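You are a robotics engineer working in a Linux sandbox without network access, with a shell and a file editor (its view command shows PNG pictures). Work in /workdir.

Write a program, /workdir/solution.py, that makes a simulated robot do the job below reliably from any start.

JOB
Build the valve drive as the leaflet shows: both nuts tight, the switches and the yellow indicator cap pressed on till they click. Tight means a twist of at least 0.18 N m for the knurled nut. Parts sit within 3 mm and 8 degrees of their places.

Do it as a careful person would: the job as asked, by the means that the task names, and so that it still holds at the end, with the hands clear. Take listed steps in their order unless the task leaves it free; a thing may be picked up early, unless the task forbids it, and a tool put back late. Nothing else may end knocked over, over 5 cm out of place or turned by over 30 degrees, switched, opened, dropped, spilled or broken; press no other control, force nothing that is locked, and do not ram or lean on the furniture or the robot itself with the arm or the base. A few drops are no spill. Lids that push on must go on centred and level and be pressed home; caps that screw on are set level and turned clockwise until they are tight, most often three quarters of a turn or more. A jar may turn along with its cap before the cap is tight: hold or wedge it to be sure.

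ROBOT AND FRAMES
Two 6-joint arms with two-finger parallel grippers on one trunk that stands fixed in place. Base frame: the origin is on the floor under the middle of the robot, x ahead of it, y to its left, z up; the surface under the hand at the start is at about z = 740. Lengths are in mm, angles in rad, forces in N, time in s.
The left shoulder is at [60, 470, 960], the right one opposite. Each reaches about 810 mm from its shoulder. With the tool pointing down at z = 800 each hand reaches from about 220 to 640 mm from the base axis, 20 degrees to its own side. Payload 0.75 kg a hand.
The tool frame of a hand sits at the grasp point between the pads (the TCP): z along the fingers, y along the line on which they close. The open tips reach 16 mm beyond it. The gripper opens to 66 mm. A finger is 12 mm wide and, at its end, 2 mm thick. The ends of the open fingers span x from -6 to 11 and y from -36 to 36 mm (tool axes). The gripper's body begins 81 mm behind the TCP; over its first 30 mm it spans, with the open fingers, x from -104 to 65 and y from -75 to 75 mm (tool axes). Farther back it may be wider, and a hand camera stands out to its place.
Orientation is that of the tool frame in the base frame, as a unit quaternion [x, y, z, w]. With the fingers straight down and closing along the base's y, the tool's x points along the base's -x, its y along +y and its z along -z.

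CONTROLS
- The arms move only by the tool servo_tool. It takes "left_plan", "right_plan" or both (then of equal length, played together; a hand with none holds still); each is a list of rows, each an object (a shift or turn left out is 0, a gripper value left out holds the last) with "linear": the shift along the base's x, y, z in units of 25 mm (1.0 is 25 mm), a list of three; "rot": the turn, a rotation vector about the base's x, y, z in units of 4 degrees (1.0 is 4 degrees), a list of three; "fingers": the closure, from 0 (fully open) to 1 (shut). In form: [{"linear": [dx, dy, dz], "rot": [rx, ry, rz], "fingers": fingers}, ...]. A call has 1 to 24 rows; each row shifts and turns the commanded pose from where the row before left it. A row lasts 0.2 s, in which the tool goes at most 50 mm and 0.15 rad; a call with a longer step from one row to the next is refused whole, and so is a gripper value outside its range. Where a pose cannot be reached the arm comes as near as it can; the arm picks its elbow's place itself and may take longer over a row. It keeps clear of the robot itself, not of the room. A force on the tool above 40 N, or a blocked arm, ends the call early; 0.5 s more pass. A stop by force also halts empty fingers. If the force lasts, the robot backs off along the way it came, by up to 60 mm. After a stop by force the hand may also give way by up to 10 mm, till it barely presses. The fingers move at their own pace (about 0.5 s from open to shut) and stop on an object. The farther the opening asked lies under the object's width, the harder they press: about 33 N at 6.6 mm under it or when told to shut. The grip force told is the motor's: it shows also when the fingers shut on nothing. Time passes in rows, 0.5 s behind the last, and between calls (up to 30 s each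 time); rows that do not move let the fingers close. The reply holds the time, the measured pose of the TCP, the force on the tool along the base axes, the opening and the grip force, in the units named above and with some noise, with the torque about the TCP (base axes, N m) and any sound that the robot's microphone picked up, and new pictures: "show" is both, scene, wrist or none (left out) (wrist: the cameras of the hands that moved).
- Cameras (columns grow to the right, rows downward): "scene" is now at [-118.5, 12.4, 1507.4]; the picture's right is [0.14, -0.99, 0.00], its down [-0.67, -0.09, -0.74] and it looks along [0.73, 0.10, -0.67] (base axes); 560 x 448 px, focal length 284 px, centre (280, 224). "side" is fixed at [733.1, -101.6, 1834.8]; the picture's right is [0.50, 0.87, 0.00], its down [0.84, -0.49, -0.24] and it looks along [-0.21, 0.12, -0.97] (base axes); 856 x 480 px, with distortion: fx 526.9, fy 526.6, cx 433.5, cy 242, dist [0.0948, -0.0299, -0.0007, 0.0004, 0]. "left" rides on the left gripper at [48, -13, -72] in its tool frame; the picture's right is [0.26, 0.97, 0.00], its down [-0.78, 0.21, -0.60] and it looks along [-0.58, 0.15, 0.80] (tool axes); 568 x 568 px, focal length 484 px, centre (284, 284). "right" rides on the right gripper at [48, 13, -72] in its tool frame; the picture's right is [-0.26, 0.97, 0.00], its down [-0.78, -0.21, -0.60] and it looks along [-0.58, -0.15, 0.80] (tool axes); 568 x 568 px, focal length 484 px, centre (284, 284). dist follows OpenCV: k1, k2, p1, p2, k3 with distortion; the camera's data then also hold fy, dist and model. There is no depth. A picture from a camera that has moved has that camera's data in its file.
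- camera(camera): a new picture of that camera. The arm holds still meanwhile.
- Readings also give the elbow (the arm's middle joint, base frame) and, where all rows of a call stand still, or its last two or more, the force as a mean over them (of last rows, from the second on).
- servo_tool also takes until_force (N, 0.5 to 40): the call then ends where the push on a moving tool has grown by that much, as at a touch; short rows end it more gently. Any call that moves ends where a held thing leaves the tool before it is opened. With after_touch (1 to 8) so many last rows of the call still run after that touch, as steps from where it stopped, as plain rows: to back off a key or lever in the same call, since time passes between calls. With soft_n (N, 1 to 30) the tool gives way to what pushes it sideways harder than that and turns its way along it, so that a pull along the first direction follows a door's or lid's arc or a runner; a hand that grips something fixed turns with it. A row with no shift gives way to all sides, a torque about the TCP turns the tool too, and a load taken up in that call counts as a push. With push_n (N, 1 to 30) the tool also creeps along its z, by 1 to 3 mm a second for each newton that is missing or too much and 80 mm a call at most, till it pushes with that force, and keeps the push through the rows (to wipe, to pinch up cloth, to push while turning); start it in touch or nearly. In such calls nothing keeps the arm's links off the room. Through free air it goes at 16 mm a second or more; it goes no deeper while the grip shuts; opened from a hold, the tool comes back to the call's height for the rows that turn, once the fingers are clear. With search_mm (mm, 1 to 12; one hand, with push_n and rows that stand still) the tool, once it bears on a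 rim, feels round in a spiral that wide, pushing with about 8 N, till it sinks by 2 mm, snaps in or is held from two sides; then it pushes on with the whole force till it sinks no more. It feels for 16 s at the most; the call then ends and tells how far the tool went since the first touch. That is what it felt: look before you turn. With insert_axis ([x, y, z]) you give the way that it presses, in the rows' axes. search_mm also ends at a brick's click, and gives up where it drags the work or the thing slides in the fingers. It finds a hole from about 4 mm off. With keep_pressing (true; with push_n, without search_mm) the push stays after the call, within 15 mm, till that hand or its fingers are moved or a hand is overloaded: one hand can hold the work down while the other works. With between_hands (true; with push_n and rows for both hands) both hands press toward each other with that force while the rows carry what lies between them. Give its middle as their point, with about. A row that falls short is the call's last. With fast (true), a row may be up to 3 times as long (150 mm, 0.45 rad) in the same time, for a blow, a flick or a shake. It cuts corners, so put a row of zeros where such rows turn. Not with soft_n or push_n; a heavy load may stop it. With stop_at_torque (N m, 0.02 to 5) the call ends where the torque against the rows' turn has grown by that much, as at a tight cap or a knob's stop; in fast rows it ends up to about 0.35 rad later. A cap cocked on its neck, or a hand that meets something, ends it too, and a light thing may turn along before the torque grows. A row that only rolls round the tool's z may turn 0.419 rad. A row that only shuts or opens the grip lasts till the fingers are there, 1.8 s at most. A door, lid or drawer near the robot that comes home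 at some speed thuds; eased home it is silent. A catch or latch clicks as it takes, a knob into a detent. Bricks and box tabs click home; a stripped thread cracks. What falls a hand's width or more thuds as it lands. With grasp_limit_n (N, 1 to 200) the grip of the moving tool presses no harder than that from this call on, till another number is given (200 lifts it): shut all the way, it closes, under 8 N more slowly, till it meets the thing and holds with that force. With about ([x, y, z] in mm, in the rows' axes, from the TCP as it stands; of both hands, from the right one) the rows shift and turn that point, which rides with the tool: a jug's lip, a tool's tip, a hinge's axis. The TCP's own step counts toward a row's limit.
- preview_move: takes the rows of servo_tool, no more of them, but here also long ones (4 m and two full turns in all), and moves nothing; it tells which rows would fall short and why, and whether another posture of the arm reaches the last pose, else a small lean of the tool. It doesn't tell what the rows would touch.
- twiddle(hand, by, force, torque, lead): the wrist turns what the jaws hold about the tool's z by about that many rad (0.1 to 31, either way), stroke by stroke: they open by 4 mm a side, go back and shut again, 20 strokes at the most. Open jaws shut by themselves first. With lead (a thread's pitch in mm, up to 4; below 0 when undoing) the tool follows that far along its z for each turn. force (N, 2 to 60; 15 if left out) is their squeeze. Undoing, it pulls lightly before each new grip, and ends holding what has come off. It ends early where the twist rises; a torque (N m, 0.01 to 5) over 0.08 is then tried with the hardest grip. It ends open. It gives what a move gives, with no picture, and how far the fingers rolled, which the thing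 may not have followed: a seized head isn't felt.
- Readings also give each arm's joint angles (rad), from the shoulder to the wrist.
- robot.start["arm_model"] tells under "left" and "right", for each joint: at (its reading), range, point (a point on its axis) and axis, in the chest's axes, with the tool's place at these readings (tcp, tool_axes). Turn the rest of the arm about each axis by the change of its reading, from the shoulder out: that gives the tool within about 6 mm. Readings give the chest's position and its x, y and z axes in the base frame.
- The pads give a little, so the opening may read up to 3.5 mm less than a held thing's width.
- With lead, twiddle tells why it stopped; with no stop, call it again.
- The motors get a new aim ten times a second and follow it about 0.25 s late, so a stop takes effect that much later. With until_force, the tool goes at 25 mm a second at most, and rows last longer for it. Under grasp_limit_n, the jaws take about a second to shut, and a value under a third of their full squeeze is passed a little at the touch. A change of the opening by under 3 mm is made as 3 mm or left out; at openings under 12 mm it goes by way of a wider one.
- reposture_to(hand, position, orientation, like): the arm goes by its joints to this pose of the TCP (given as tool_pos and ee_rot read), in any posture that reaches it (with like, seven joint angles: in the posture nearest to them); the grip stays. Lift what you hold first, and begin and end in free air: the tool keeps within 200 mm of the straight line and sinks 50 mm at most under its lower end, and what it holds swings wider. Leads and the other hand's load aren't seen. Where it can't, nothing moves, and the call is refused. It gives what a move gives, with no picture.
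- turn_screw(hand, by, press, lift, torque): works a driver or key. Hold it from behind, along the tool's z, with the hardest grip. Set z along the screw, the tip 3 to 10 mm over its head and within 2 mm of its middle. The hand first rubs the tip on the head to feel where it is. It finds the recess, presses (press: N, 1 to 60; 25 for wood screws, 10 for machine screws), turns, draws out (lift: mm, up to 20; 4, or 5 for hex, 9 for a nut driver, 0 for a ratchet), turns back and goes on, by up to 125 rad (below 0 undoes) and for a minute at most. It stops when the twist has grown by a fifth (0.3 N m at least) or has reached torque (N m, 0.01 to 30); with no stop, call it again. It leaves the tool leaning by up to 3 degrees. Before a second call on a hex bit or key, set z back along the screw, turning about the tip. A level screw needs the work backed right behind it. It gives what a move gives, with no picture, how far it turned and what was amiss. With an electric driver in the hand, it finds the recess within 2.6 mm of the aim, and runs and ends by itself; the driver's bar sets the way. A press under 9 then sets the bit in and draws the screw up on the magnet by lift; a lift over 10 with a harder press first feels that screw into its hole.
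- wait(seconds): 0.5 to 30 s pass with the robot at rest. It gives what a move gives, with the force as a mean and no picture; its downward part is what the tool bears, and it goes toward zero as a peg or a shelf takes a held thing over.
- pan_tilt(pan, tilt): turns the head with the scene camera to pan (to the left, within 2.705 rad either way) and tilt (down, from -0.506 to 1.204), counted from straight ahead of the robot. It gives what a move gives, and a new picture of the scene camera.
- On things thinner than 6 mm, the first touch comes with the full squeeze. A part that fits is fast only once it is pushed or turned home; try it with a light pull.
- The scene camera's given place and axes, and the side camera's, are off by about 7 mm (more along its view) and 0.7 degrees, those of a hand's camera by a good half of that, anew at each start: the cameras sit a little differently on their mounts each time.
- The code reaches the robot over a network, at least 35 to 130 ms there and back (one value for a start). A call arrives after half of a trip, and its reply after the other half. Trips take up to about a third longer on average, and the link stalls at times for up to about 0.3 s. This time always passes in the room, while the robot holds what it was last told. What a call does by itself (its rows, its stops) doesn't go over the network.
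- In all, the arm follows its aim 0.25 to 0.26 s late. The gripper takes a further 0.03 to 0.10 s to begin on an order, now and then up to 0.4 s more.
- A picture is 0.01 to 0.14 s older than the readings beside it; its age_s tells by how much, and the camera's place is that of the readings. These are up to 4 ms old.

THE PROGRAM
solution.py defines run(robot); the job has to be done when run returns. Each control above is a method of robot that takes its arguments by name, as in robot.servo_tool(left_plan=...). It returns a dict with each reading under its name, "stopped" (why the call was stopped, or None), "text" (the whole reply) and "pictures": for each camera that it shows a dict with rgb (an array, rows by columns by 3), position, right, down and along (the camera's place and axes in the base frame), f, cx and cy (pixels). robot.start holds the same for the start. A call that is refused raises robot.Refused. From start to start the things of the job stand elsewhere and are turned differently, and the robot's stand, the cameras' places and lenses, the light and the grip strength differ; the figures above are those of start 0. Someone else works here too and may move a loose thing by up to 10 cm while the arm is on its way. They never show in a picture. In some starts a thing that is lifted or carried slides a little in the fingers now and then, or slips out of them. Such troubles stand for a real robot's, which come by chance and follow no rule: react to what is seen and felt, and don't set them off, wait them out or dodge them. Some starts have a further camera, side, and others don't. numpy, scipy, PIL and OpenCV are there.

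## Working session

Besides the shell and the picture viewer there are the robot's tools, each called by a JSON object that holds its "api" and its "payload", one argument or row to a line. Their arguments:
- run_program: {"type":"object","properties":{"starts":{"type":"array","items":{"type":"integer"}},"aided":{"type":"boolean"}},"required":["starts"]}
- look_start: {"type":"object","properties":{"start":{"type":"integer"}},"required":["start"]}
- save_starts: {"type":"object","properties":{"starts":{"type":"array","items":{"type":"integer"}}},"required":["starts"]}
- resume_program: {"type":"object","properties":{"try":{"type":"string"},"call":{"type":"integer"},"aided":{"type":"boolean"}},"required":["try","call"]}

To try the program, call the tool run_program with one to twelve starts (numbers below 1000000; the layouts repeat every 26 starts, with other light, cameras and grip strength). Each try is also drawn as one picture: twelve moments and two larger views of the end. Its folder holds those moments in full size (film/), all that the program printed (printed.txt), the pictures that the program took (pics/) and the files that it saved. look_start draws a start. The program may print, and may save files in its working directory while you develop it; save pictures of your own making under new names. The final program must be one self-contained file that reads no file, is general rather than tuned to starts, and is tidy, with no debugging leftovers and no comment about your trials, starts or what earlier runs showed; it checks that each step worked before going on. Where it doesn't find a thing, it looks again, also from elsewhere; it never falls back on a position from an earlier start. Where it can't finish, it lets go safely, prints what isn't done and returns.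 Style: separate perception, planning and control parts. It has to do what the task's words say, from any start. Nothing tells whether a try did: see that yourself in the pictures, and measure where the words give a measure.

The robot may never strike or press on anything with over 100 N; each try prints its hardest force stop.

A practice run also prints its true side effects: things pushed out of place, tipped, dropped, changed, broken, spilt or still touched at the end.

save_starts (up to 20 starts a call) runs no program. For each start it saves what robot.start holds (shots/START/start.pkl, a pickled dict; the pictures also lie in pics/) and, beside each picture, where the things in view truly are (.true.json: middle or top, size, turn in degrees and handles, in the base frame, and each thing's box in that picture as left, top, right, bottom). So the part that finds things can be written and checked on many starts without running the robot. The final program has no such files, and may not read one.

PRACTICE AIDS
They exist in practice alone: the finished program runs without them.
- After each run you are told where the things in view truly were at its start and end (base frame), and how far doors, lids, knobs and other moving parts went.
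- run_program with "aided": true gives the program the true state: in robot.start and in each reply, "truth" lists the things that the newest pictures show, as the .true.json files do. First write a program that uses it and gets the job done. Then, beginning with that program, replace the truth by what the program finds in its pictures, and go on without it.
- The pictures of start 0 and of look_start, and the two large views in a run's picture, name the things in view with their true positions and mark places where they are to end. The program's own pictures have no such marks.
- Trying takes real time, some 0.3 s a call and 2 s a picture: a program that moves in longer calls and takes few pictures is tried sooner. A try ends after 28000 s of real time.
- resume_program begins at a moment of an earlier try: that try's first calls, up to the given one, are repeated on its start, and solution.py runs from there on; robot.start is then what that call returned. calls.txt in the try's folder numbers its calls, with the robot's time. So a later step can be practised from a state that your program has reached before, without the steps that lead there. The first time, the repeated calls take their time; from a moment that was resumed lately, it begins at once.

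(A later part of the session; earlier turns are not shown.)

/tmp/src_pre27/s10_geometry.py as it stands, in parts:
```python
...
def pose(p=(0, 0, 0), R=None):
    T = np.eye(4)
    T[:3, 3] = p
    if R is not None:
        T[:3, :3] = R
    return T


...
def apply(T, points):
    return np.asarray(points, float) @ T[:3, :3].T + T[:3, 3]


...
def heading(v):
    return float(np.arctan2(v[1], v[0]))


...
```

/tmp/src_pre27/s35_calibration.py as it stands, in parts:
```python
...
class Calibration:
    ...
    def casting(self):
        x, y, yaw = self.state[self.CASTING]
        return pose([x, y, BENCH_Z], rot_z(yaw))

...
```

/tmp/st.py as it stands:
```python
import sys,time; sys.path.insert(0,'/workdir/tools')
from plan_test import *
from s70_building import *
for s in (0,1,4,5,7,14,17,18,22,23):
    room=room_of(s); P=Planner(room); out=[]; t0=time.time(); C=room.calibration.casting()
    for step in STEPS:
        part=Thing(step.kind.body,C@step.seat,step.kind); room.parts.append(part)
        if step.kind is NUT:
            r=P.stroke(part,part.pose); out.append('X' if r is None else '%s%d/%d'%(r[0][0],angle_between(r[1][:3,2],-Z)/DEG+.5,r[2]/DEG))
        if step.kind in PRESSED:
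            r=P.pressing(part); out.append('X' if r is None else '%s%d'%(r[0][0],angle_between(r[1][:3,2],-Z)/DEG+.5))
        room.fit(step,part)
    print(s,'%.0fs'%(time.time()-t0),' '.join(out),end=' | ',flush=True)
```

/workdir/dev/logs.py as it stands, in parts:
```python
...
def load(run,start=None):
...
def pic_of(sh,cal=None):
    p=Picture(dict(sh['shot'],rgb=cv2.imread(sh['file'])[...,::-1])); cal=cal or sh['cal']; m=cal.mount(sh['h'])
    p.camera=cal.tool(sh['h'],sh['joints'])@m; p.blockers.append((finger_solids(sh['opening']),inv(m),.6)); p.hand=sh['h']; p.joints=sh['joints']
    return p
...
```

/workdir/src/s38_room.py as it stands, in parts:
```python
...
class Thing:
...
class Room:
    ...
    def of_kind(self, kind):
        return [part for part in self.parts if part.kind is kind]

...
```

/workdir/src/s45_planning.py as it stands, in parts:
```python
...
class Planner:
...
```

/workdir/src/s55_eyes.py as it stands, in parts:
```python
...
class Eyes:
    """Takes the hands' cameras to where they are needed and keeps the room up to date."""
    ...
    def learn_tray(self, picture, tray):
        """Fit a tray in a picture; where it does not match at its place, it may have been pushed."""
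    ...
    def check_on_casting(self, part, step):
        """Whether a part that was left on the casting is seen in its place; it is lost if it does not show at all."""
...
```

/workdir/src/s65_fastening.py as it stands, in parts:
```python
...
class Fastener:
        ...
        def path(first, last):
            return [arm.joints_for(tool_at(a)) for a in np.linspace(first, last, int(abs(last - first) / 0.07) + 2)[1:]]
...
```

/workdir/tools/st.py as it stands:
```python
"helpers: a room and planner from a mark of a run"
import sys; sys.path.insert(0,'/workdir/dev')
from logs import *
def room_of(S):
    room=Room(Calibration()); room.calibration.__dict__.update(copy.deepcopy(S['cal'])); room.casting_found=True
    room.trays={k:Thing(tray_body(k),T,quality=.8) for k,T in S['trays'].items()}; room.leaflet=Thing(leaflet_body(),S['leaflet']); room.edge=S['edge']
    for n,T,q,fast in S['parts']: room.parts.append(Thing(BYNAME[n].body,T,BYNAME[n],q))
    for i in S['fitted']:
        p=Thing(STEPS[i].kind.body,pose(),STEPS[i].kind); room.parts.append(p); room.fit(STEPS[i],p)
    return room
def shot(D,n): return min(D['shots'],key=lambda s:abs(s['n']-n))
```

```bash
cd /workdir; cat dev/logs.py; cat dev/rig.py; grep -n "learn_tray\|is_on_casting\|handler.top\|transfer.grasp" tools/*.py dev/*.py | cut -c1-160
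```

```text
import sys,glob,json; sys.path.insert(0,'/workdir/dev')
from rig import *
from viz import *
BYNAME={k.name:k for k in KINDS}
NAMES={'drive motor':MOTOR,'small gear':GEARS[0],'medium gear':GEARS[1],'large gear':GEARS[2],'output wheel':WHEEL,'top plate':TOP_PLATE,'spacer sleeve':SLEEVE,'knurled nut':NUT,'limit switch':SWITCH,'indicator cap':CAP,'switch cam':CAMS[0]}
def load(run,start=None):
    d=glob.glob('/workdir/runs/%03d_start%s'%(run,'*' if start is None else start))
    if start is None: return [load(run,int(x.split('start')[1])) for x in sorted(d) if os.path.exists(x+'/log.pkl')]
    d=d[0]; D=pickle.load(open(d+'/log.pkl','rb')); D['dir']=d; D['start']=start
    for h in HANDS:
        fs=sorted((f for f in glob.glob(d+'/pics/*_%s.png'%h) if not os.path.basename(f).startswith('000')),key=lambda f:int(os.path.basename(f).split('_')[0]))
        L=[sh for sh in D['shots'] if sh['h']==h]
        for sh,f in zip(L[::-1],fs[::-1]): sh['file']=f; sh['start']=start; sh['D']=D
    return D
def pic_of(sh,cal=None):
    p=Picture(dict(sh['shot'],rgb=cv2.imread(sh['file'])[...,::-1])); cal=cal or sh['cal']; m=cal.mount(sh['h'])
    p.camera=cal.tool(sh['h'],sh['joints'])@m; p.blockers.append((finger_solids(sh['opening']),inv(m),.6)); p.hand=sh['h']; p.joints=sh['joints']
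    return p
def reading(c,h): return pose(c['r'][h+'_tool_pos'],Rotation.from_quat(c['r'][h+'_ee_rot']).as_matrix())
import sys,pickle,time,glob,os,importlib,traceback; sys.path.insert(0,__import__('os').environ.get('SRC','/workdir/src')); sys.path.insert(0,'/workdir/dev')
_last=sorted(os.path.basename(f)[:-3] for f in glob.glob('/workdir/src/s*.py'))[-1]
exec('from %s import *'%_last)
np.set_printoptions(precision=1,suppress=True,linewidth=200)
class Spy:
    "robot wrapper: keeps the newest truth, and a log of calls"
    def __init__(s,robot):
        s.r=robot; s.start=robot.start; s.Refused=robot.Refused; s.truth={}; s.last=None; s.n=0; s.t=0; s.now=None; s.note(robot.start)
        s.calls=[]; s.shots=[]; s.notes=[]; s.tag=''; s.arms={}
    def note(s,r):
        s.t=r.get('time_s',s.t)
        if r.get('truth'):
            s.now=r['truth']
            for t in r['truth']:
                k=t['name']; L=s.truth.setdefault(k,[])
                two=k in('spacer sleeve','switch cam','knurled nut','limit switch')
                d=[np.linalg.norm(np.subtract(t['centre'],o['centre'])) for o in L]
                if d and (not two or min(d)<5 or len(L)==2): L[int(np.argmin(d))]=t
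                else: L.append(t)
    def __getattr__(s,k):
        f=getattr(s.r,k)
        def g(**kw):
            r=f(**kw); s.n+=1; s.note(r); s.last=r
            fr=sys._getframe(1); st=[]
            while fr and len(st)<9: st.append(fr.f_code.co_name); fr=fr.f_back
            s.calls.append(dict(n=s.n,name=k,stack=st,tag=s.tag,kw=kw,r={a:b for a,b in r.items() if a not in('pictures',)},
                cmd={h:a.command.copy() for h,a in s.arms.items()},sag={h:a.bias.copy() for h,a in s.arms.items()},
                state=next(iter(s.arms.values())).calibration.state.copy() if s.arms else None))
            return r
        return g
    def watch(s,arms):
        s.arms=arms
        for a in arms.values():
            def pic(a=a,f=a.picture):
                p=f(); sh={k:v for k,v in s.last['pictures'][a.hand].items() if k!='rgb'}
                fr=sys._getframe(1); st=[]
                while fr and len(st)<7: st.append(fr.f_code.co_name); fr=fr.f_back
                room=a.room
                s.shots.append(dict(h=a.hand,tag=s.tag,stack=st,n=s.n,shot=sh,joints=a.joints,opening=a.opening,truth=s.last.get('truth'),cal=copy.deepcopy(a.calibration),
                    held=a.held.kind.name if a.held else None,in_hand=a.in_hand,parts=[(q.kind.name,q.pose) for q in room.parts],fitted=[STEPS.index(f) for f in room.fitted],
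                    trays={k:t.pose for k,t in room.trays.items()},leaflet=room.leaflet.pose if room.leaflet else None))
                return p
            a.picture=pic
    def save(s,**more):
        pickle.dump(dict(calls=s.calls,shots=s.shots,truth=s.truth,notes=s.notes,**more),open('log.pkl','wb'))
def tpose(t): return pose(t['centre'][:2]+[t['foot_top_z'][0]],rot_z(t['yaw']*DEG))
```

```bash
cd /workdir; cat > /tmp/t2.py <<'EOF'
import sys; sys.path.insert(0,'/workdir/tools')
from st import *
import time
D=load(26,63)
class R: pass
room=room_of(D['marks'][192]); P=Planner(room); E=Eyes(None,{},P)
for sh in D['shots']:
    if sh['n']>192 and sh['h']=='right' and ('inspect' in sh['stack'] or 'pick' in sh['stack'] or 'scan' in sh['stack'] or 'examine' in sh['stack']) and not sh['held'] and sh['n']<330:
        room.calibration.__dict__.update(copy.deepcopy(sh['cal'].__dict__))
        p=pic_of(sh); p.grey=np.median(D['marks'][192]['greys']['right'],0); t0=time.time(); tray=room.trays['right']
        if sh['n']>200 and not hasattr(R,'x'): R.x=1; tray.quality=0
        E.learn_tray(p,tray); print(sh['n'],sh['stack'][1:4],tray.pose[:2,3],round(heading(tray.pose[:3,0])/DEG,1),round(tray.quality,2),'was',sh['trays']['right'][:2,3],'%.1f'%(time.time()-t0))
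# check_on_casting with no views
D=load(26,70); n=sorted(D['marks'])[-4]; room=room_of(D['marks'][n]); P=Planner(room)
class A:
    def __init__(s,h): s.hand=h; s.tool=PARKED[h]; s.held=None
    def travel(s,T,o=None): s.tool=T
E=Eyes(None,{h:A(h) for h in HANDS},P); E.snap=lambda a:('pic',a.hand,apply(a.tool,TIP).round()); E.learn_casting=lambda *a:True
E.seen_on_casting=lambda pic,part,exp:print(pic)
step=STEPS[len(room.fitted)]; part=room.of_kind(step.kind)[0] if room.of_kind(step.kind) else None
if part is None: part=Thing(step.kind.body,pose(),step.kind); room.parts.append(part)
part.pose=room.calibration.casting()@step.seat; print(step.kind.name,part.middle,E.check_on_casting(part,step))
EOF
python3 /tmp/t2.py; cp -r src /tmp/src_027; cat solution.py
```

```text
196 ['view', 'examine', 'drag'] [ 507.3 -227.7] 0.7 0.77 was [ 505.9 -228.4] 0.2
203 ['view', 'scan', 'find'] [ 507.3 -227.7] 0.7 0 was [ 507.3 -227.7] 0.2
205 ['pick', 'bring', 'advance'] [ 507.3 -227.7] 0.7 0 was [ 507.3 -227.7] 0.2
227 ['pick', 'bring', 'advance'] [ 485.6 -241.3] 5.9 0.65 was [ 507.3 -227.7] 0.2
229 ['pick', 'bring', 'advance'] [ 485.8 -241.5] 5.6 0.64 was [ 507.3 -227.7] 0.2
238 ['pick', 'bring', 'advance'] [ 485.8 -241.5] 5.6 0.64 was [ 507.3 -227.7] 0.2
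('pic', 'left', array([545.,  38., 904.]))
('pic', 'left', array([594., 134., 904.]))
('pic', 'right', array([595., -85., 887.]))
('pic', 'right', array([521.,  14., 868.]))
('pic', 'left', array([503.,  56., 913.]))
sleeve [671.8  33.3 790. ] False
import sys; sys.path.insert(0,'/workdir/dev')
from full import *
def run(robot): go(robot,limit=1900)
```

{"api": "run_program", "payload": {
  "starts": [80,81,85,87,90,93,94,96,97,98,99,102],
  "aided": true
}}

```text
start 80: the program ran to its end; ended at 433 s after 348 calls; force stops 0; side effects: none; picture: runs/027_start80/film.png
truly, at the start (base frame, mm): valve drive casting middle [416.0, 132.0, 788.0], turned 42.0 degrees; drive motor middle [431.0, 496.0, 759.0], turned -103.0 degrees; small gear middle [382.0, 415.0, 752.0], turned -26.0 degrees; medium gear middle [353.0, 349.0, 752.0], turned 23.0 degrees; large gear middle [433.0, 554.0, 747.0], turned -72.0 degrees; output wheel middle [305.0, 552.0, 774.0], turned 162.0 degrees; top plate middle [524.0, -161.0, 757.0], turned 158.0 degrees; spacer sleeve middle [438.0, 302.0, 771.0], turned 4.0 degrees; switch cam middle [421.0, -110.0, 749.0], turned -76.0 degrees; spacer sleeve middle [426.0, 379.0, 771.0], turned 27.0 degrees; switch cam middle [437.0, -59.0, 749.0], turned -174.0 degrees; knurled nut middle [473.0, -303.0, 747.0], turned -129.0 degrees; limit switch middle [345.0, -177.0, 754.0], turned -90.0 degrees; knurled nut middle [333.0, -134.0, 752.0], turned -163.0 degrees; limit switch middle [384.0, -144.0, 751.0], turned 80.0 degrees; indicator cap middle [392.0, -296.0, 747.0], turned 116.0 degrees
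truly, at the end (base frame, mm): valve drive casting middle [416.0, 132.0, 788.0], turned 42.0 degrees; drive motor middle [283.0, 178.0, 754.0], turned 176.0 degrees; small gear middle [382.0, 415.0, 752.0], turned -26.0 degrees; medium gear middle [353.0, 349.0, 752.0], turned 23.0 degrees; large gear middle [433.0, 554.0, 747.0], turned -72.0 degrees; output wheel middle [305.0, 552.0, 774.0], turned 162.0 degrees; top plate middle [524.0, -161.0, 757.0], turned 158.0 degrees; spacer sleeve middle [438.0, 302.0, 771.0], turned 4.0 degrees; switch cam middle [421.0, -110.0, 749.0], turned -76.0 degrees; spacer sleeve middle [426.0, 379.0, 771.0], turned 27.0 degrees; switch cam middle [437.0, -59.0, 749.0], turned -174.0 degrees; knurled nut middle [473.0, -303.0, 747.0], turned -129.0 degrees; limit switch middle [345.0, -177.0, 754.0], turned -90.0 degrees; knurled nut middle [333.0, -134.0, 752.0], turned -163.0 degrees; limit switch middle [384.0, -144.0, 751.0], turned 80.0 degrees; indicator cap middle [392.0, -296.0, 747.0], turned 116.0 degrees
fitted 0 setbacks 5 433s cpu 48 MB 232 ^
RuntimeError: setbacks

start 81: the program ran to its end; ended at 1136 s after 674 calls; force stops 0; side effects: none; picture: runs/027_start81/film.png
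truly, at the start (base frame, mm): valve drive casting middle [502.0, 79.0, 788.0], turned -64.0 degrees; drive motor middle [353.0, 511.0, 754.0], turned 96.0 degrees; small gear middle [473.0, 338.0, 752.0], turned 13.0 degrees; medium gear middle [478.0, 441.0, 752.0], turned 136.0 degrees; large gear middle [393.0, 312.0, 752.0], turned 96.0 degrees; output wheel middle [536.0, 351.0, 779.0], turned 149.0 degrees; top plate middle [527.0, -200.0, 761.0], turned -90.0 degrees; spacer sleeve middle [584.0, 449.0, 766.0], turned -98.0 degrees; switch cam middle [380.0, -335.0, 744.0], turned -46.0 degrees; spacer sleeve middle [418.0, 368.0, 771.0], turned -92.0 degrees; switch cam middle [453.0, -200.0, 749.0], turned -90.0 degrees; knurled nut middle [446.0, -241.0, 752.0], turned 89.0 degrees; limit switch middle [380.0, -236.0, 751.0], turned -155.0 degrees; knurled nut middle [423.0, -153.0, 752.0], turned 75.0 degrees; limit switch middle [438.0, -350.0, 746.0], turned -72.0 degrees; indicator cap middle [552.0, -355.0, 747.0], turned 172.0 degrees
truly, at the end (base frame, mm): valve drive casting middle [493.0, 74.0, 788.0], turned -67.0 degrees; drive motor middle [471.0, 124.0, 778.0], turned 29.0 degrees; small gear middle [479.0, 105.0, 793.0], turned 87.0 degrees; medium gear middle [489.0, 83.0, 800.0], turned -152.0 degrees; large gear middle [500.0, 58.0, 807.0], turned 177.0 degrees; output wheel middle [511.0, 31.0, 817.0], turned 80.0 degrees; top plate middle [492.0, 74.0, 822.0], turned -67.0 degrees; spacer sleeve middle [531.0, -15.0, 790.0], turned 159.0 degrees; switch cam middle [509.0, 29.0, 825.0], turned -64.0 degrees; spacer sleeve middle [455.0, 162.0, 790.0], turned -158.0 degrees; switch cam middle [510.0, 30.0, 834.0], turned -65.0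 degrees; knurled nut middle [531.0, -14.0, 828.0], turned 9.0 degrees; limit switch middle [483.0, 55.0, 831.0], turned 113.0 degrees; knurled nut middle [455.0, 162.0, 828.0], turned -19.0 degrees; limit switch middle [512.0, 68.0, 831.0], turned -67.0 degrees; indicator cap middle [511.0, 31.0, 850.0], turned -66.0 degrees
fitted 15 setbacks 2 1136s cpu 99 MB 237

start 85: the program ran to its end; ended at 721 s after 493 calls; force stops 0; side effects: none; picture: runs/027_start85/film.png
truly, at the start (base frame, mm): valve drive casting middle [539.0, -65.0, 788.0], turned 177.0 degrees; drive motor middle [539.0, 372.0, 759.0], turned 25.0 degrees; small gear middle [490.0, 260.0, 752.0], turned -60.0 degrees; medium gear middle [651.0, 377.0, 752.0], turned -107.0 degrees; large gear middle [572.0, 195.0, 752.0], turned 79.0 degrees; output wheel middle [575.0, 271.0, 779.0], turned -146.0 degrees; top plate middle [664.0, -296.0, 759.0], turned 79.0 degrees; spacer sleeve middle [447.0, 318.0, 766.0], turned 80.0 degrees; switch cam middle [564.0, -434.0, 744.0], turned 158.0 degrees; spacer sleeve middle [668.0, 299.0, 771.0], turned -39.0 degrees; switch cam middle [656.0, -451.0, 744.0], turned -43.0 degrees; knurled nut middle [450.0, -279.0, 750.0], turned -120.0 degrees; limit switch middle [479.0, -374.0, 751.0], turned -87.0 degrees; knurled nut middle [452.0, -453.0, 747.0], turned -33.0 degrees; limit switch middle [541.0, -385.0, 751.0], turned -96.0 degrees; indicator cap middle [549.0, -344.0, 752.0], turned -177.0 degrees
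truly, at the end (base frame, mm): valve drive casting middle [539.0, -65.0, 788.0], turned 177.0 degrees; drive motor middle [594.0, -68.0, 778.0], turned 42.0 degrees; small gear middle [573.0, -67.0, 793.0], turned -41.0 degrees; medium gear middle [549.0, -66.0, 800.0], turned 42.0 degrees; large gear middle [522.0, -65.0, 807.0], turned 86.0 degrees; output wheel middle [492.0, -63.0, 817.0], turned 139.0 degrees; top plate middle [433.0, 11.0, 750.0], turned 16.0 degrees; spacer sleeve middle [443.0, -60.0, 790.0], turned -25.0 degrees; switch cam middle [564.0, -434.0, 744.0], turned 158.0 degrees; spacer sleeve middle [635.0, -71.0, 790.0], turned 35.0 degrees; switch cam middle [656.0, -451.0, 744.0], turned -43.0 degrees; knurled nut middle [450.0, -279.0, 749.0], turned -120.0 degrees; limit switch middle [479.0, -374.0, 751.0], turned -87.0 degrees; knurled nut middle [452.0, -453.0, 747.0], turned -33.0 degrees; limit switch middle [542.0, -385.0, 751.0], turned -96.0 degrees; indicator cap middle [549.0, -344.0, 752.0], turned -177.0 degrees
fitted 7 setbacks 8 721s cpu 78 MB 247 ^
RuntimeError: setbacks

start 87: the program ran to its end; ended at 1110 s after 653 calls; force stops 0; side effects: none; picture: runs/027_start87/film.png
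truly, at the start (base frame, mm): valve drive casting middle [509.0, 164.0, 788.0], turned -96.0 degrees; drive motor middle [479.0, 404.0, 759.0], turned 154.0 degrees; small gear middle [474.0, 605.0, 747.0], turned -60.0 degrees; medium gear middle [420.0, 374.0, 752.0], turned -28.0 degrees; large gear middle [477.0, 465.0, 752.0], turned 14.0 degrees; output wheel middle [540.0, 399.0, 779.0], turned -10.0 degrees; top plate middle [570.0, -103.0, 757.0], turned 8.0 degrees; spacer sleeve middle [426.0, 600.0, 766.0], turned 54.0 degrees; switch cam middle [342.0, -18.0, 744.0], turned 175.0 degrees; spacer sleeve middle [349.0, 463.0, 766.0], turned 110.0 degrees; switch cam middle [392.0, -39.0, 749.0], turned -76.0 degrees; knurled nut middle [350.0, -98.0, 749.0], turned -160.0 degrees; limit switch middle [495.0, -44.0, 751.0], turned 96.0 degrees; knurled nut middle [466.0, -177.0, 752.0], turned -66.0 degrees; limit switch middle [537.0, -247.0, 746.0], turned 30.0 degrees; indicator cap middle [381.0, -195.0, 752.0], turned -58.0 degrees
truly, at the end (base frame, mm): valve drive casting middle [507.0, 164.0, 788.0], turned -96.0 degrees; drive motor middle [513.0, 219.0, 778.0], turned -117.0 degrees; small gear middle [511.0, 198.0, 793.0], turned 17.0 degrees; medium gear middle [508.0, 174.0, 800.0], turned 35.0 degrees; large gear middle [505.0, 148.0, 807.0], turned 43.0 degrees; output wheel middle [502.0, 118.0, 817.0], turned -107.0 degrees; top plate middle [507.0, 165.0, 822.0], turned -97.0 degrees; spacer sleeve middle [496.0, 69.0, 790.0], turned -1.0 degrees; switch cam middle [500.0, 118.0, 825.0], turned -96.0 degrees; spacer sleeve middle [518.0, 260.0, 790.0], turned 13.0 degrees; switch cam middle [500.0, 118.0, 834.0], turned -97.0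 degrees; knurled nut middle [518.0, 260.0, 828.0], turned 84.0 degrees; limit switch middle [490.0, 153.0, 831.0], turned 84.0 degrees; knurled nut middle [497.0, 69.0, 828.0], turned -146.0 degrees; limit switch middle [522.0, 149.0, 831.0], turned -97.0 degrees; indicator cap middle [502.0, 118.0, 850.0], turned -97.0 degrees
fitted 15 setbacks 0 1110s cpu 92 MB 246

start 90: the program ran to its end; ended at 1172 s after 708 calls; force stops 0; side effects: none; picture: runs/027_start90/film.png
truly, at the start (base frame, mm): valve drive casting middle [485.0, 148.0, 788.0], turned -36.0 degrees; drive motor middle [494.0, 495.0, 759.0], turned -62.0 degrees; small gear middle [402.0, 563.0, 747.0], turned 63.0 degrees; medium gear middle [529.0, 563.0, 747.0], turned -32.0 degrees; large gear middle [526.0, 383.0, 752.0], turned -70.0 degrees; output wheel middle [429.0, 466.0, 779.0], turned 107.0 degrees; top plate middle [617.0, -129.0, 758.0], turned 75.0 degrees; spacer sleeve middle [631.0, 489.0, 766.0], turned -180.0 degrees; switch cam middle [442.0, -94.0, 749.0], turned 167.0 degrees; spacer sleeve middle [471.0, 373.0, 771.0], turned 126.0 degrees; switch cam middle [511.0, -300.0, 744.0], turned 104.0 degrees; knurled nut middle [423.0, -46.0, 753.0], turned 69.0 degrees; limit switch middle [419.0, -296.0, 746.0], turned 137.0 degrees; knurled nut middle [499.0, -145.0, 752.0], turned -2.0 degrees; limit switch middle [396.0, -116.0, 746.0], turned -104.0 degrees; indicator cap middle [451.0, -194.0, 752.0], turned -129.0 degrees
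truly, at the end (base frame, mm): valve drive casting middle [485.0, 148.0, 788.0], turned -36.0 degrees; drive motor middle [441.0, 180.0, 778.0], turned -99.0 degrees; small gear middle [457.0, 168.0, 793.0], turned 29.0 degrees; medium gear middle [477.0, 154.0, 800.0], turned -54.0 degrees; large gear middle [498.0, 138.0, 807.0], turned 13.0 degrees; output wheel middle [523.0, 121.0, 817.0], turned 75.0 degrees; top plate middle [485.0, 148.0, 822.0], turned -36.0 degrees; spacer sleeve middle [563.0, 92.0, 790.0], turned 139.0 degrees; switch cam middle [521.0, 119.0, 825.0], turned -36.0 degrees; spacer sleeve middle [407.0, 204.0, 790.0], turned 91.0 degrees; switch cam middle [522.0, 119.0, 834.0], turned -36.0 degrees; knurled nut middle [407.0, 204.0, 828.0], turned 11.0 degrees; limit switch middle [506.0, 152.0, 831.0], turned -36.0 degrees; knurled nut middle [563.0, 92.0, 828.0], turned 106.0 degrees; limit switch middle [487.0, 127.0, 831.0], turned -36.0 degrees; indicator cap middle [523.0, 121.0, 850.0], turned 145.0 degrees
fitted 15 setbacks 3 1172s cpu 109 MB 245

start 93: the program ran to its end; ended at 1157 s after 753 calls; force stops 0; side effects: none; picture: runs/027_start93/film.png
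truly, at the start (base frame, mm): valve drive casting middle [535.0, -27.0, 788.0], turned -145.0 degrees; drive motor middle [535.0, 331.0, 759.0], turned 36.0 degrees; small gear middle [659.0, 406.0, 747.0], turned 78.0 degrees; medium gear middle [499.0, 185.0, 752.0], turned -90.0 degrees; large gear middle [639.0, 249.0, 752.0], turned -170.0 degrees; output wheel middle [658.0, 182.0, 779.0], turned -92.0 degrees; top plate middle [652.0, -274.0, 761.0], turned -103.0 degrees; spacer sleeve middle [553.0, 155.0, 771.0], turned 8.0 degrees; switch cam middle [574.0, -194.0, 749.0], turned 169.0 degrees; spacer sleeve middle [504.0, 411.0, 766.0], turned -46.0 degrees; switch cam middle [531.0, -203.0, 749.0], turned 175.0 degrees; knurled nut middle [454.0, -452.0, 747.0], turned 64.0 degrees; limit switch middle [501.0, -295.0, 751.0], turned 81.0 degrees; knurled nut middle [541.0, -301.0, 752.0], turned -149.0 degrees; limit switch middle [503.0, -453.0, 746.0], turned 149.0 degrees; indicator cap middle [573.0, -455.0, 747.0], turned 125.0 degrees
truly, at the end (base frame, mm): valve drive casting middle [534.0, -25.0, 788.0], turned -145.0 degrees; drive motor middle [579.0, 7.0, 778.0], turned -110.0 degrees; small gear middle [561.0, -5.0, 793.0], turned 70.0 degrees; medium gear middle [542.0, -19.0, 800.0], turned -148.0 degrees; large gear middle [520.0, -35.0, 807.0], turned 144.0 degrees; output wheel middle [496.0, -52.0, 817.0], turned -106.0 degrees; top plate middle [534.0, -24.0, 822.0], turned -145.0 degrees; spacer sleeve middle [612.0, 31.0, 790.0], turned -46.0 degrees; switch cam middle [494.0, -50.0, 825.0], turned -145.0 degrees; spacer sleeve middle [455.0, -80.0, 790.0], turned -161.0 degrees; switch cam middle [494.0, -50.0, 834.0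], turned -145.0 degrees; knurled nut middle [456.0, -80.0, 828.0], turned 17.0 degrees; limit switch middle [514.0, -19.0, 831.0], turned 35.0 degrees; knurled nut middle [612.0, 31.0, 828.0], turned -127.0 degrees; limit switch middle [532.0, -46.0, 831.0], turned 36.0 degrees; indicator cap middle [496.0, -52.0, 850.0], turned -145.0 degrees
fitted 15 setbacks 4 1157s cpu 101 MB 257

start 94: the program ran to its end; ended at 1271 s after 781 calls; force stops 3, the hardest at 40 N; side effects: none; picture: runs/027_start94/film.png
truly, at the start (base frame, mm): valve drive casting middle [526.0, 113.0, 788.0], turned 164.0 degrees; drive motor middle [446.0, 465.0, 759.0], turned 130.0 degrees; small gear middle [544.0, 378.0, 752.0], turned -69.0 degrees; medium gear middle [491.0, 327.0, 752.0], turned -176.0 degrees; large gear middle [507.0, 473.0, 752.0], turned -74.0 degrees; output wheel middle [633.0, 368.0, 774.0], turned 172.0 degrees; top plate middle [604.0, -246.0, 760.0], turned 88.0 degrees; spacer sleeve middle [522.0, 425.0, 771.0], turned -34.0 degrees; switch cam middle [561.0, -142.0, 749.0], turned 152.0 degrees; spacer sleeve middle [565.0, 316.0, 771.0], turned 175.0 degrees; switch cam middle [509.0, -58.0, 749.0], turned 56.0 degrees; knurled nut middle [554.0, -54.0, 752.0], turned 82.0 degrees; limit switch middle [357.0, -125.0, 746.0], turned 124.0 degrees; knurled nut middle [399.0, -73.0, 749.0], turned 10.0 degrees; limit switch middle [428.0, -221.0, 751.0], turned 104.0 degrees; indicator cap middle [542.0, -234.0, 752.0], turned 138.0 degrees
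truly, at the end (base frame, mm): valve drive casting middle [526.0, 116.0, 788.0], turned 165.0 degrees; drive motor middle [579.0, 101.0, 778.0], turned 174.0 degrees; small gear middle [558.0, 107.0, 793.0], turned -119.0 degrees; medium gear middle [535.0, 113.0, 800.0], turned -92.0 degrees; large gear middle [509.0, 121.0, 807.0], turned -24.0 degrees; output wheel middle [480.0, 129.0, 817.0], turned 34.0 degrees; top plate middle [525.0, 117.0, 822.0], turned 164.0 degrees; spacer sleeve middle [433.0, 141.0, 790.0], turned -135.0 degrees; switch cam middle [480.0, 131.0, 825.0], turned 166.0 degrees; spacer sleeve middle [618.0, 90.0, 790.0], turned 125.0 degrees; switch cam middle [481.0, 130.0, 834.0], turned 164.0 degrees; knurled nut middle [618.0, 91.0, 828.0], turned 52.0 degrees; limit switch middle [516.0, 136.0, 831.0], turned 165.0 degrees; knurled nut middle [433.0, 142.0, 828.0], turned -91.0 degrees; limit switch middle [507.0, 105.0, 831.0], turned 164.0 degrees; indicator cap middle [480.0, 129.0, 850.0], turned 165.0 degrees
fitted 15 setbacks 4 1271s cpu 117 MB 255

start 96: the program ran to its end; ended at 1905 s after 1184 calls; force stops 0; side effects: none; picture: runs/027_start96/film.png
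truly, at the start (base frame, mm): valve drive casting middle [577.0, 11.0, 788.0], turned 14.0 degrees; drive motor middle [480.0, 407.0, 754.0], turned 35.0 degrees; small gear middle [668.0, 400.0, 747.0], turned 17.0 degrees; medium gear middle [479.0, 157.0, 752.0], turned -97.0 degrees; large gear middle [557.0, 280.0, 752.0], turned -176.0 degrees; output wheel middle [674.0, 205.0, 774.0], turned -176.0 degrees; top plate middle [619.0, -442.0, 756.0], turned -83.0 degrees; spacer sleeve middle [623.0, 159.0, 771.0], turned 90.0 degrees; switch cam middle [529.0, -280.0, 749.0], turned -15.0 degrees; spacer sleeve middle [609.0, 325.0, 771.0], turned 77.0 degrees; switch cam middle [573.0, -272.0, 749.0], turned 34.0 degrees; knurled nut middle [496.0, -405.0, 752.0], turned -117.0 degrees; limit switch middle [438.0, -420.0, 746.0], turned 73.0 degrees; knurled nut middle [476.0, -262.0, 752.0], turned 43.0 degrees; limit switch middle [494.0, -368.0, 751.0], turned -91.0 degrees; indicator cap middle [530.0, -342.0, 752.0], turned -106.0 degrees
truly, at the end (base frame, mm): valve drive casting middle [569.0, 21.0, 788.0], turned 9.0 degrees; drive motor middle [515.0, 13.0, 778.0], turned -151.0 degrees; small gear middle [536.0, 16.0, 793.0], turned -38.0 degrees; medium gear middle [559.0, 20.0, 800.0], turned 169.0 degrees; large gear middle [586.0, 24.0, 807.0], turned 88.0 degrees; output wheel middle [615.0, 28.0, 817.0], turned 133.0 degrees; top plate middle [569.0, 21.0, 822.0], turned 9.0 degrees; spacer sleeve middle [475.0, 7.0, 790.0], turned 68.0 degrees; switch cam middle [616.0, 26.0, 825.0], turned 9.0 degrees; spacer sleeve middle [664.0, 35.0, 790.0], turned -46.0 degrees; switch cam middle [616.0, 26.0, 834.0], turned 9.0 degrees;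 knurled nut middle [664.0, 36.0, 828.0], turned 96.0 degrees; limit switch middle [581.0, 39.0, 831.0], turned 9.0 degrees; limit switch middle [586.0, 7.0, 831.0], turned 10.0 degrees; indicator cap middle [615.0, 28.0, 850.0], turned -171.0 degrees; drive fittings tray middle [565.0, -300.0, 747.0], turned -90.0 degrees
fitted 14 setbacks 1 1905s cpu 130 MB 257 ^^^^^
RuntimeError: time

start 97: the program ran to its end; ended at 1305 s after 789 calls; force stops 0; side effects: none; picture: runs/027_start97/film.png
truly, at the start (base frame, mm): valve drive casting middle [498.0, 29.0, 788.0], turned 37.0 degrees; drive motor middle [437.0, 351.0, 759.0], turned 15.0 degrees; small gear middle [473.0, 302.0, 752.0], turned 165.0 degrees; medium gear middle [532.0, 327.0, 752.0], turned 41.0 degrees; large gear middle [545.0, 462.0, 747.0], turned 54.0 degrees; output wheel middle [632.0, 303.0, 774.0], turned -42.0 degrees; top plate middle [606.0, -286.0, 759.0], turned 149.0 degrees; spacer sleeve middle [521.0, 390.0, 771.0], turned -160.0 degrees; switch cam middle [434.0, -335.0, 749.0], turned 120.0 degrees; spacer sleeve middle [432.0, 453.0, 766.0], turned -22.0 degrees; switch cam middle [406.0, -270.0, 744.0], turned -113.0 degrees; knurled nut middle [427.0, -399.0, 747.0], turned -13.0 degrees; limit switch middle [512.0, -401.0, 746.0], turned -113.0 degrees; knurled nut middle [494.0, -167.0, 752.0], turned 150.0 degrees; limit switch middle [567.0, -403.0, 746.0], turned 121.0 degrees; indicator cap middle [451.0, -141.0, 752.0], turned -5.0 degrees
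truly, at the end (base frame, mm): valve drive casting middle [497.0, 30.0, 788.0], turned 37.0 degrees; drive motor middle [453.0, -3.0, 778.0], turned 71.0 degrees; small gear middle [470.0, 10.0, 793.0], turned -16.0 degrees; medium gear middle [489.0, 24.0, 800.0], turned -6.0 degrees; large gear middle [511.0, 40.0, 807.0], turned 147.0 degrees; output wheel middle [535.0, 58.0, 817.0], turned -87.0 degrees; top plate middle [498.0, 30.0, 822.0], turned 37.0 degrees; spacer sleeve middle [420.0, -27.0, 790.0], turned 153.0 degrees; switch cam middle [536.0, 56.0, 825.0], turned 38.0 degrees; spacer sleeve middle [574.0, 88.0, 790.0], turned -138.0 degrees; switch cam middle [536.0, 56.0, 834.0], turned 38.0 degrees; knurled nut middle [574.0, 88.0, 828.0], turned -33.0 degrees; limit switch middle [519.0, 25.0, 831.0], turned 37.0 degrees; knurled nut middle [420.0, -28.0, 828.0], turned -56.0 degrees; limit switch middle [499.0, 51.0, 831.0], turned 37.0 degrees; indicator cap middle [535.0, 58.0, 850.0], turned 36.0 degrees
fitted 15 setbacks 4 1305s cpu 152 MB 255

start 98: the program ran to its end; ended at 881 s after 545 calls; force stops 0; side effects: none; picture: runs/027_start98/film.png
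truly, at the start (base frame, mm): valve drive casting middle [462.0, -20.0, 788.0], turned 169.0 degrees; drive motor middle [506.0, 333.0, 759.0], turned -179.0 degrees; small gear middle [567.0, 231.0, 752.0], turned 88.0 degrees; medium gear middle [435.0, 239.0, 752.0], turned 12.0 degrees; large gear middle [542.0, 386.0, 752.0], turned -105.0 degrees; output wheel middle [638.0, 313.0, 774.0], turned 105.0 degrees; top plate middle [577.0, -250.0, 761.0], turned -90.0 degrees; spacer sleeve middle [431.0, 306.0, 771.0], turned -89.0 degrees; switch cam middle [634.0, -136.0, 744.0], turned 143.0 degrees; spacer sleeve middle [595.0, 380.0, 771.0], turned 155.0 degrees; switch cam middle [498.0, -182.0, 749.0], turned -21.0 degrees; knurled nut middle [487.0, -327.0, 752.0], turned -28.0 degrees; limit switch middle [445.0, -277.0, 754.0], turned -90.0 degrees; knurled nut middle [440.0, -403.0, 747.0], turned -29.0 degrees; limit switch middle [518.0, -249.0, 751.0], turned 44.0 degrees; indicator cap middle [551.0, -395.0, 747.0], turned -76.0 degrees
truly, at the end (base frame, mm): valve drive casting middle [462.0, -20.0, 788.0], turned 169.0 degrees; drive motor middle [516.0, -30.0, 778.0], turned 116.0 degrees; small gear middle [496.0, -27.0, 793.0], turned 19.0 degrees; medium gear middle [472.0, -22.0, 800.0], turned 68.0 degrees; large gear middle [445.0, -17.0, 807.0], turned -84.0 degrees; output wheel middle [416.0, -12.0, 817.0], turned 73.0 degrees; top plate middle [462.0, -20.0, 822.0], turned 169.0 degrees; spacer sleeve middle [556.0, -38.0, 790.0], turned -179.0 degrees; switch cam middle [416.0, -10.0, 825.0], turned 170.0 degrees; spacer sleeve middle [368.0, -3.0, 790.0], turned -6.0 degrees; switch cam middle [416.0, -10.0, 834.0], turned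 168.0 degrees; knurled nut middle [556.0, -38.0, 828.0], turned -72.0 degrees; limit switch middle [446.0, -33.0, 831.0], turned -11.0 degrees; knurled nut middle [368.0, -3.0, 828.0], turned -98.0 degrees; limit switch middle [452.0, -2.0, 831.0], turned 169.0 degrees; indicator cap middle [416.0, -12.0, 850.0], turned -11.0 degrees
fitted 15 setbacks 0 881s cpu 74 MB 236

start 99: the program ran to its end; ended at 1189 s after 746 calls; force stops 0; side effects: none; picture: runs/027_start99/film.png
truly, at the start (base frame, mm): valve drive casting middle [496.0, 176.0, 788.0], turned 170.0 degrees; drive motor middle [485.0, 470.0, 759.0], turned -62.0 degrees; small gear middle [449.0, 420.0, 752.0], turned -90.0 degrees; medium gear middle [577.0, 416.0, 752.0], turned -160.0 degrees; large gear middle [513.0, 390.0, 752.0], turned -90.0 degrees; output wheel middle [463.0, 314.0, 779.0], turned -55.0 degrees; top plate middle [616.0, -252.0, 757.0], turned -126.0 degrees; spacer sleeve middle [398.0, 451.0, 766.0], turned 132.0 degrees; switch cam middle [397.0, -156.0, 744.0], turned 17.0 degrees; spacer sleeve middle [547.0, 476.0, 771.0], turned -10.0 degrees; switch cam middle [539.0, -191.0, 749.0], turned -52.0 degrees; knurled nut middle [544.0, -52.0, 752.0], turned -174.0 degrees; limit switch middle [414.0, -304.0, 746.0], turned -82.0 degrees; knurled nut middle [445.0, -118.0, 752.0], turned -90.0 degrees; limit switch middle [431.0, -212.0, 751.0], turned -104.0 degrees; indicator cap middle [490.0, -302.0, 747.0], turned -38.0 degrees
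truly, at the end (base frame, mm): valve drive casting middle [496.0, 177.0, 788.0], turned 170.0 degrees; drive motor middle [551.0, 167.0, 778.0], turned -97.0 degrees; small gear middle [529.0, 171.0, 793.0], turned -52.0 degrees; medium gear middle [506.0, 175.0, 800.0], turned 177.0 degrees; large gear middle [479.0, 179.0, 807.0], turned -70.0 degrees; output wheel middle [450.0, 185.0, 817.0], turned 169.0 degrees; top plate middle [497.0, 176.0, 822.0], turned 170.0 degrees; spacer sleeve middle [402.0, 194.0, 790.0], turned 93.0 degrees; switch cam middle [451.0, 187.0, 825.0], turned 171.0 degrees; spacer sleeve middle [591.0, 159.0, 790.0], turned -36.0 degrees; switch cam middle [450.0, 187.0, 834.0], turned 170.0 degrees; knurled nut middle [591.0, 160.0, 828.0], turned 140.0 degrees; limit switch middle [480.0, 163.0, 831.0], turned -11.0 degrees; knurled nut middle [402.0, 193.0, 828.0], turned -12.0 degrees; limit switch middle [486.0, 195.0, 831.0], turned -11.0 degrees; indicator cap middle [450.0, 185.0, 850.0], turned -10.0 degrees
fitted 15 setbacks 1 1189s cpu 105 MB 248

start 102: the program ran to its end; ended at 1090 s after 680 calls; force stops 0; side effects: none; picture: runs/027_start102/film.png
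truly, at the start (base frame, mm): valve drive casting middle [477.0, -163.0, 788.0], turned -170.0 degrees; drive motor middle [587.0, 115.0, 754.0], turned -66.0 degrees; small gear middle [534.0, 171.0, 752.0], turned -165.0 degrees; medium gear middle [380.0, 153.0, 752.0], turned -133.0 degrees; large gear middle [422.0, 303.0, 747.0], turned -16.0 degrees; output wheel middle [465.0, 88.0, 779.0], turned 64.0 degrees; top plate middle [551.0, -491.0, 760.0], turned -114.0 degrees; spacer sleeve middle [348.0, 203.0, 766.0], turned -29.0 degrees; switch cam middle [453.0, -330.0, 749.0], turned -90.0 degrees; spacer sleeve middle [480.0, 294.0, 766.0], turned 21.0 degrees; switch cam middle [407.0, -401.0, 749.0], turned 58.0 degrees; knurled nut middle [502.0, -293.0, 753.0], turned -111.0 degrees; limit switch middle [581.0, -303.0, 746.0], turned -99.0 degrees; knurled nut middle [374.0, -554.0, 747.0], turned -144.0 degrees; limit switch middle [414.0, -308.0, 751.0], turned -60.0 degrees; indicator cap middle [455.0, -470.0, 752.0], turned -90.0 degrees
truly, at the end (base frame, mm): valve drive casting middle [476.0, -164.0, 788.0], turned -170.0 degrees; drive motor middle [530.0, -155.0, 778.0], turned -175.0 degrees; small gear middle [509.0, -158.0, 793.0], turned 161.0 degrees; medium gear middle [486.0, -163.0, 800.0], turned 118.0 degrees; large gear middle [459.0, -168.0, 807.0], turned -75.0 degrees; output wheel middle [430.0, -173.0, 817.0], turned -30.0 degrees; top plate middle [477.0, -164.0, 822.0], turned -170.0 degrees; spacer sleeve middle [571.0, -147.0, 790.0], turned -35.0 degrees; switch cam middle [430.0, -171.0, 825.0], turned -169.0 degrees; spacer sleeve middle [382.0, -181.0, 790.0], turned -111.0 degrees; switch cam middle [430.0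, -171.0, 834.0], turned -170.0 degrees; knurled nut middle [571.0, -147.0, 828.0], turned 174.0 degrees; limit switch middle [466.0, -182.0, 831.0], turned -169.0 degrees; knurled nut middle [382.0, -181.0, 828.0], turned 145.0 degrees; limit switch middle [460.0, -151.0, 831.0], turned 10.0 degrees; indicator cap middle [430.0, -173.0, 850.0], turned 10.0 degrees
fitted 15 setbacks 1 1090s cpu 91 MB 264
```

```bash
cd /workdir; grep -h "" /dev/null; for s in 80 81 85 90 93 94 96 97 99 102; do echo "--$s"; grep "SETBACK" runs/027_start$s/notes.txt | cut -c1-110; done; cut -c1-150 runs/027_start80/notes.txt | head -90
```

```text
--80
85 118s SETBACK the motor cannot be put on as it is held
162 210s SETBACK the motor does not go onto its seat
213 272s SETBACK the motor cannot be put on as it is held
287 358s SETBACK the motor does not go onto its seat
336 417s SETBACK the motor cannot be put on as it is held
--81
476 838s SETBACK the switch is not where it was
624 1065s SETBACK the orange cam is not in its place
--85
151 212s SETBACK the yellow gear cannot be put on as it is held
168 242s SETBACK the yellow gear is not where it was
223 321s SETBACK the red gear cannot be put on as it is held
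356 503s SETBACK no free way for the right hand
361 517s SETBACK the top plate did not come down to the bench
363 521s SETBACK no free way for the right hand
365 528s SETBACK the top plate slipped out of the fingers
490 714s SETBACK the top plate was not found
--90
333 564s SETBACK the nut is not where it was
534 913s SETBACK the fingers did not get round the switch
543 928s SETBACK the fingers did not get round the switch
--93
79 117s SETBACK the white gear cannot be put on as it is held
211 289s SETBACK the sleeve cannot be put on as it is held
281 387s SETBACK the fingers did not get round the top plate
333 458s SETBACK the nut is not in its place
--94
213 300s SETBACK the left hand was stopped on its way
216 304s SETBACK the left hand was stopped on its way
638 1056s SETBACK the switch does not go onto its seat
737 1206s SETBACK the indicator cap is not where it was
--96
338 521s SETBACK the fingers did not get round the nut
--97
126 194s SETBACK the motor does not go onto its seat
146 226s SETBACK the motor is not where it was
643 1069s SETBACK the green cam cannot be gripped as planned
697 1155s SETBACK the green cam is not in its place
--99
183 243s SETBACK the top plate cannot be gripped as planned
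--102
44 71s SETBACK the fingers did not get round the motor
12 17s casting 0 True 0.86 509.41 [ 1.1  2.3 -0.3  0.1 -0.   0. ]
14 19s casting 0 True 0.89 445.96 [ 1.9  0.8  0.7  0.1 -0.2 -0. ]
16 21s casting 0 True 0.89 494.06 [ 0.7 -0.8  1.   0.  -0.1 -0. ]
27 39s casting 0 True 0.87 511.76 [ 7.3 15.7  5.4  2.3  0.2 -2.5]
29 41s casting 0 True 0.89 448.30 [-0.4  0.2  0.8 -0.1  0.   0.1]
31 43s casting 0 True 0.83 427.45 [ 0.2 -0.5  0.4 -0.1 -0.1 -0.1]
39 60s survey red gear:0.79 sleeve:0.92 white ge:0.99 yellow g:0.90 sleeve:0.87 motor:0.83 output w:0.85 switch:0.82 orange c:0.85 green ca:0.74 top p
39 60s == motor
39 60s transfer left True lean 0.07 [430.2 490.5 759.3]
43 67s look [-0.   4.1  0.4  0.  -0.1  0. ] 0.89
46 71s closed 26.50 28 [ 0.4 -0.2 -0.4  0.1 -0.1  0.1]
48 73s in hand 0.89 [ 2.4  0.1 -3.4  0.4  0.3  0. ] 26.50
50 76s in hand 0.89 [ 0.  -0.  -0.2 -0.  -0.  -0. ] 26.50
50 76s casting 0 True 0.84 282.51 [-0.4  1.3 -0.1 -0.3 -0.2  0.1]
51 79s lower 11.00 [-1.2  0.6 10.9 -0.2  0.  -0. ] [ 1.8 -1.8  2.9] 
52 79s in hand 0.87 [ 0.2 -0.  -0.3 -0.3  0.   0. ] 26.50
52 79s casting 0 True 0.80 280.49 [-0.1  0.4  0.4 -0.2 -0.3 -0.1]
53 80s aim 0 [-0.2  0.  10.8  0.2 -0.1 -0.1]
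54 82s lower -2.00 [-3.  -1.   5.  -0.5 -0.  -0.4] [-0.1 -1.7 17.2] 
55 83s helped [-3.1 -0.9  5.  -0.5 -0.  -0.7] [ 3.1 -3.  13.1]
56 85s lower 16.00 [-0.4  0.2 15.7  0.1  0.2  0.1] [ 0.  -1.2 -6. ] 
57 86s lower 11.00 [ 0.2 -0.3 11.5  0.   0.  -0. ] [ 0.2 -1.8  2.8] 
58 86s in hand 0.86 [-0.4 -0.  -0.5 -0.5 -3.8 -0. ] 26.50
58 86s casting 0 True 0.79 268.59 [ 0.5 -0.1  0.2 -0.1 -0.1  0. ]
60 88s aim 1 [ 0.3 -0.9  9.9 -0.2 -0.4  0.1]
61 90s lower -2.00 [-3.1 -1.1  5.8 -0.3  0.1 -0.2] [-3.4  2.3 18.4] 
62 90s helped [-3.1 -1.   5.9 -0.3  0.1 -0.1] [-3.4  3.3 12.5]
63 92s lower 16.00 [-0.  -0.5 16.3 -0.1 -0.  -0.1] [ 0.1 -0.4 -6.1] 
64 94s lower 11.00 [ 0.1 -0.2 11.3 -0.3 -0.1  0. ] [-6.   5.   1.7] 
65 94s in hand 0.82 [-0.9 -0.1  1.3  0.5 -6.1 -0.1] 26.50
65 94s casting 0 True 0.77 274.45 [ 0.2 -0.3 -0.1 -0.  -0.1 -0. ]
66 95s aim 2 [-0.4 -1.5  9.6 -0.6 -0.5  0.3]
67 96s lower -2.00 [-1.4 -0.6  6.2 -0.2  0.1 -0.3] [-12.4  11.9  15.3] 
68 97s helped [-2.4  0.2  4.6  0.  -0.2 -0.7] [ 3.4 -4.1 11.7]
69 99s lower 16.00 [ 0.2 -1.2 17.3 -0.5 -0.1  0. ] [ 3.1 -2.7 -5.5] 
70 101s lower 11.00 [-0.9  0.9 11.   0.1  0.2  0. ] [ 1.2 -1.9  2.1] 
71 101s in hand 0.89 [-0.4  0.1 -1.8 -0.7 -2.6 -0.1] 26.50
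71 101s casting 0 True 0.79 279.01 [ 0.2 -0.2  0.1 -0.1 -0.1 -0. ]
73 103s aim 3 [ 0.6  0.4  9.5 -0.  -0.2  0.3]
74 104s lower -2.00 [-2.2 -0.9  6.8 -0.3  0.4  0.2] [-5.5  5.5 16.4] 
75 105s helped [-2.2 -0.9  6.8 -0.3  0.4  0.2] [-1.   0.8 11.7]
76 107s lower 16.00 [-1.4  0.5 15.6  0.3  0.1 -0.2] [-0.4 -1.  -6.3] 
77 108s lower 11.00 [ 0.3  1.5  9.   0.3 -0.1 -0. ] [-3.2  4.7  2.4] 
78 108s in hand 0.31 [-1.1  0.4 -0.8 -0.5 -5.4 -0.1] 26.50
78 108s casting 0 True 0.82 252.63 [ 0.1 -0.3 -0.  -0.  -0.1 -0. ]
79 110s aim 4 [-0.8  0.4 10.1  0.   0.1 -0. ]
80 111s lower -2.00 [-0.2 -1.1  6.7 -0.2  0.1  0.2] [-2.6  4.  16.7] 
81 112s helped [-0.3 -1.   6.8 -0.2  0.   0.2] [-0.2 -0.9 13.6]
82 114s lower 16.00 [ 0.3 -0.1 16.6  0.1 -0.1 -0.2] [ 1.1 -1.8 -5.5] 
83 115s lower 11.00 [ 0.1  0.3 11.5 -0.1  0.1  0.1] [-5.1  4.1  1.7] 
84 115s in hand 0.49 [ -3.6   1.3  -0.9  -3.  -13.3  -0.3] 26.50
84 115s casting 0 True 0.81 259.68 [ 0.  -0.3 -0.  -0.  -0.1 -0. ]
85 118s lower 75.41 [ 0.1 -0.1 75.  -0.4 -0.1 -0.5] [ 1.2 -0.2 -5.5] 
85 118s SETBACK the motor cannot be put on as it is held
88 122s in hand 0.90 [-0.1 -0.   0.2  0.1  0.1  0. ] 26.50
90 124s down 1.50 [1.5 0.5 0.2 0.2 0.3 0.1]
96 131s casting 4 True 0.87 476.80 [-0.3 -0.9 -0.7  0.2  0.2 -0.1]
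98 133s transfer left True lean 0.28 [277.  176.7 754.4]
100 138s look [ 2.7  0.6 -0.2  0.6 -0.1 -0. ] 0.88
103 142s closed 26.50 28 [-0.2  0.  -0.1  0.1 -0.   0. ]
105 144s in hand 0.87 [ 2.2  0.  -2.1  0.3  0.8 -0. ] 26.50
107 146s in hand 0.87 [ 0.1 -0.  -0.3  0.  -0.1 -0. ] 26.50
107 146s casting 0 True 0.94 131.02 [-0.1  1.2  0.2  0.1  0.1  0.1]
108 149s lower 11.00 [ 0.1  0.  10.3  0.1  0.1  0.3] [ 1.3 -1.3  3.1] 
109 149s in hand 0.88 [ 0.2 -0.  -0.1 -0.   0.2  0. ] 26.50
109 149s casting 0 True 0.87 141.35 [ 0.9  0.4  0.2 -0.1  0.   0. ]
111 151s aim 0 [-0.2  1.5  9.1  0.2 -0.   0.1]
112 154s lower -2.00 [-0.9  0.4  7.4 -0.2 -0.1  0.2] [-10.2  10.9  19.2] 
113 155s helped [-1.9  1.8  3.7  0.1  0.   0.2] [ 3.3 -4.1  9.6]
114 156s lower 16.00 [ 1.2 -0.1 15.4  0.1 -0.1 -0.2] [ 3.1 -4.  -6.8] 
115 158s lower 11.00 [ 1.  -0.4 10.3 -0.4  0.   0.3] [-0.2 -0.7  4.1] 
116 158s in hand 0.88 [ 0.1  0.  -0.4 -0.1 -0.5 -0. ] 26.50
116 158s casting 0 True 0.89 136.77 [ 0.2  0.1  0.  -0.   0.  -0. ]
118 160s aim 1 [-0.4  0.7 10.   0.   0.1 -0.1]
119 161s lower -2.00 [-1.2  0.7  7.8  0.1 -0.   0.5] [-15.5  15.6  20.5] 
120 162s helped [-2.2  2.   3.9  0.5 -0.2  0.5] [-1.   0.9  7.6]
121 164s lower 16.00 [-0.1  0.5 15.2  0.2 -0.2  0.4] [ 1.1 -0.9 -7.1] 
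122 165s lower 11.00 [ 1.1  0.8 13.1  0.1  0.   0.4] [-6.1  7.2  7.5] 
123 165s in hand 0.88 [-0.1 -0.  -0.4  0.1 -2.1 -0. ] 26.50
123 165s casting 0 True 0.89 135.92 [-0.1 -0.1 -0.2 -0.   0.   0. ]
125 168s aim 2 [ 0.9 -0.2  9.8 -0.  -0.2  0.2]
126 169s lower -2.00 [ 1.3  0.2  9.6 -0.2  0.1  0.7] [-10.9  14.1  23.6] 
127 170s helped [ 1.2  0.5  9.6 -0.  -0.1  0.8] [ 0.9 -1.9 16.9]
128 172s lower 16.00 [ 0.7  1.2 13.5  0.5 -0.1 -0.2] [-1.7  2.  -7.7] 
129 173s lower 11.00 [-0.3 -0.4 12.3 -0.2 -0.1  0. ] [ 7.  -8.3 -2.8] 
130 173s in hand 0.88 [-0.2 -0.  -0.4  0.  -2.2 -0. ] 26.50
130 173s casting 0 True 0.90 139.30 [-0.1 -0.1  0.  -0.   0.  -0. ]
131 174s aim 3 [ 0.6 -0.2 11.9 -0.3 -0.1  0.1]
132 176s lower -2.00 [-0.3 -0.7  9.3 -0.4  0.1  0.7] [-9.7 10.5 22.4] 
133 177s helped [-0.5 -0.7  9.3 -0.3 -0.   1.1] [-2.8  2.8 16.9]
```

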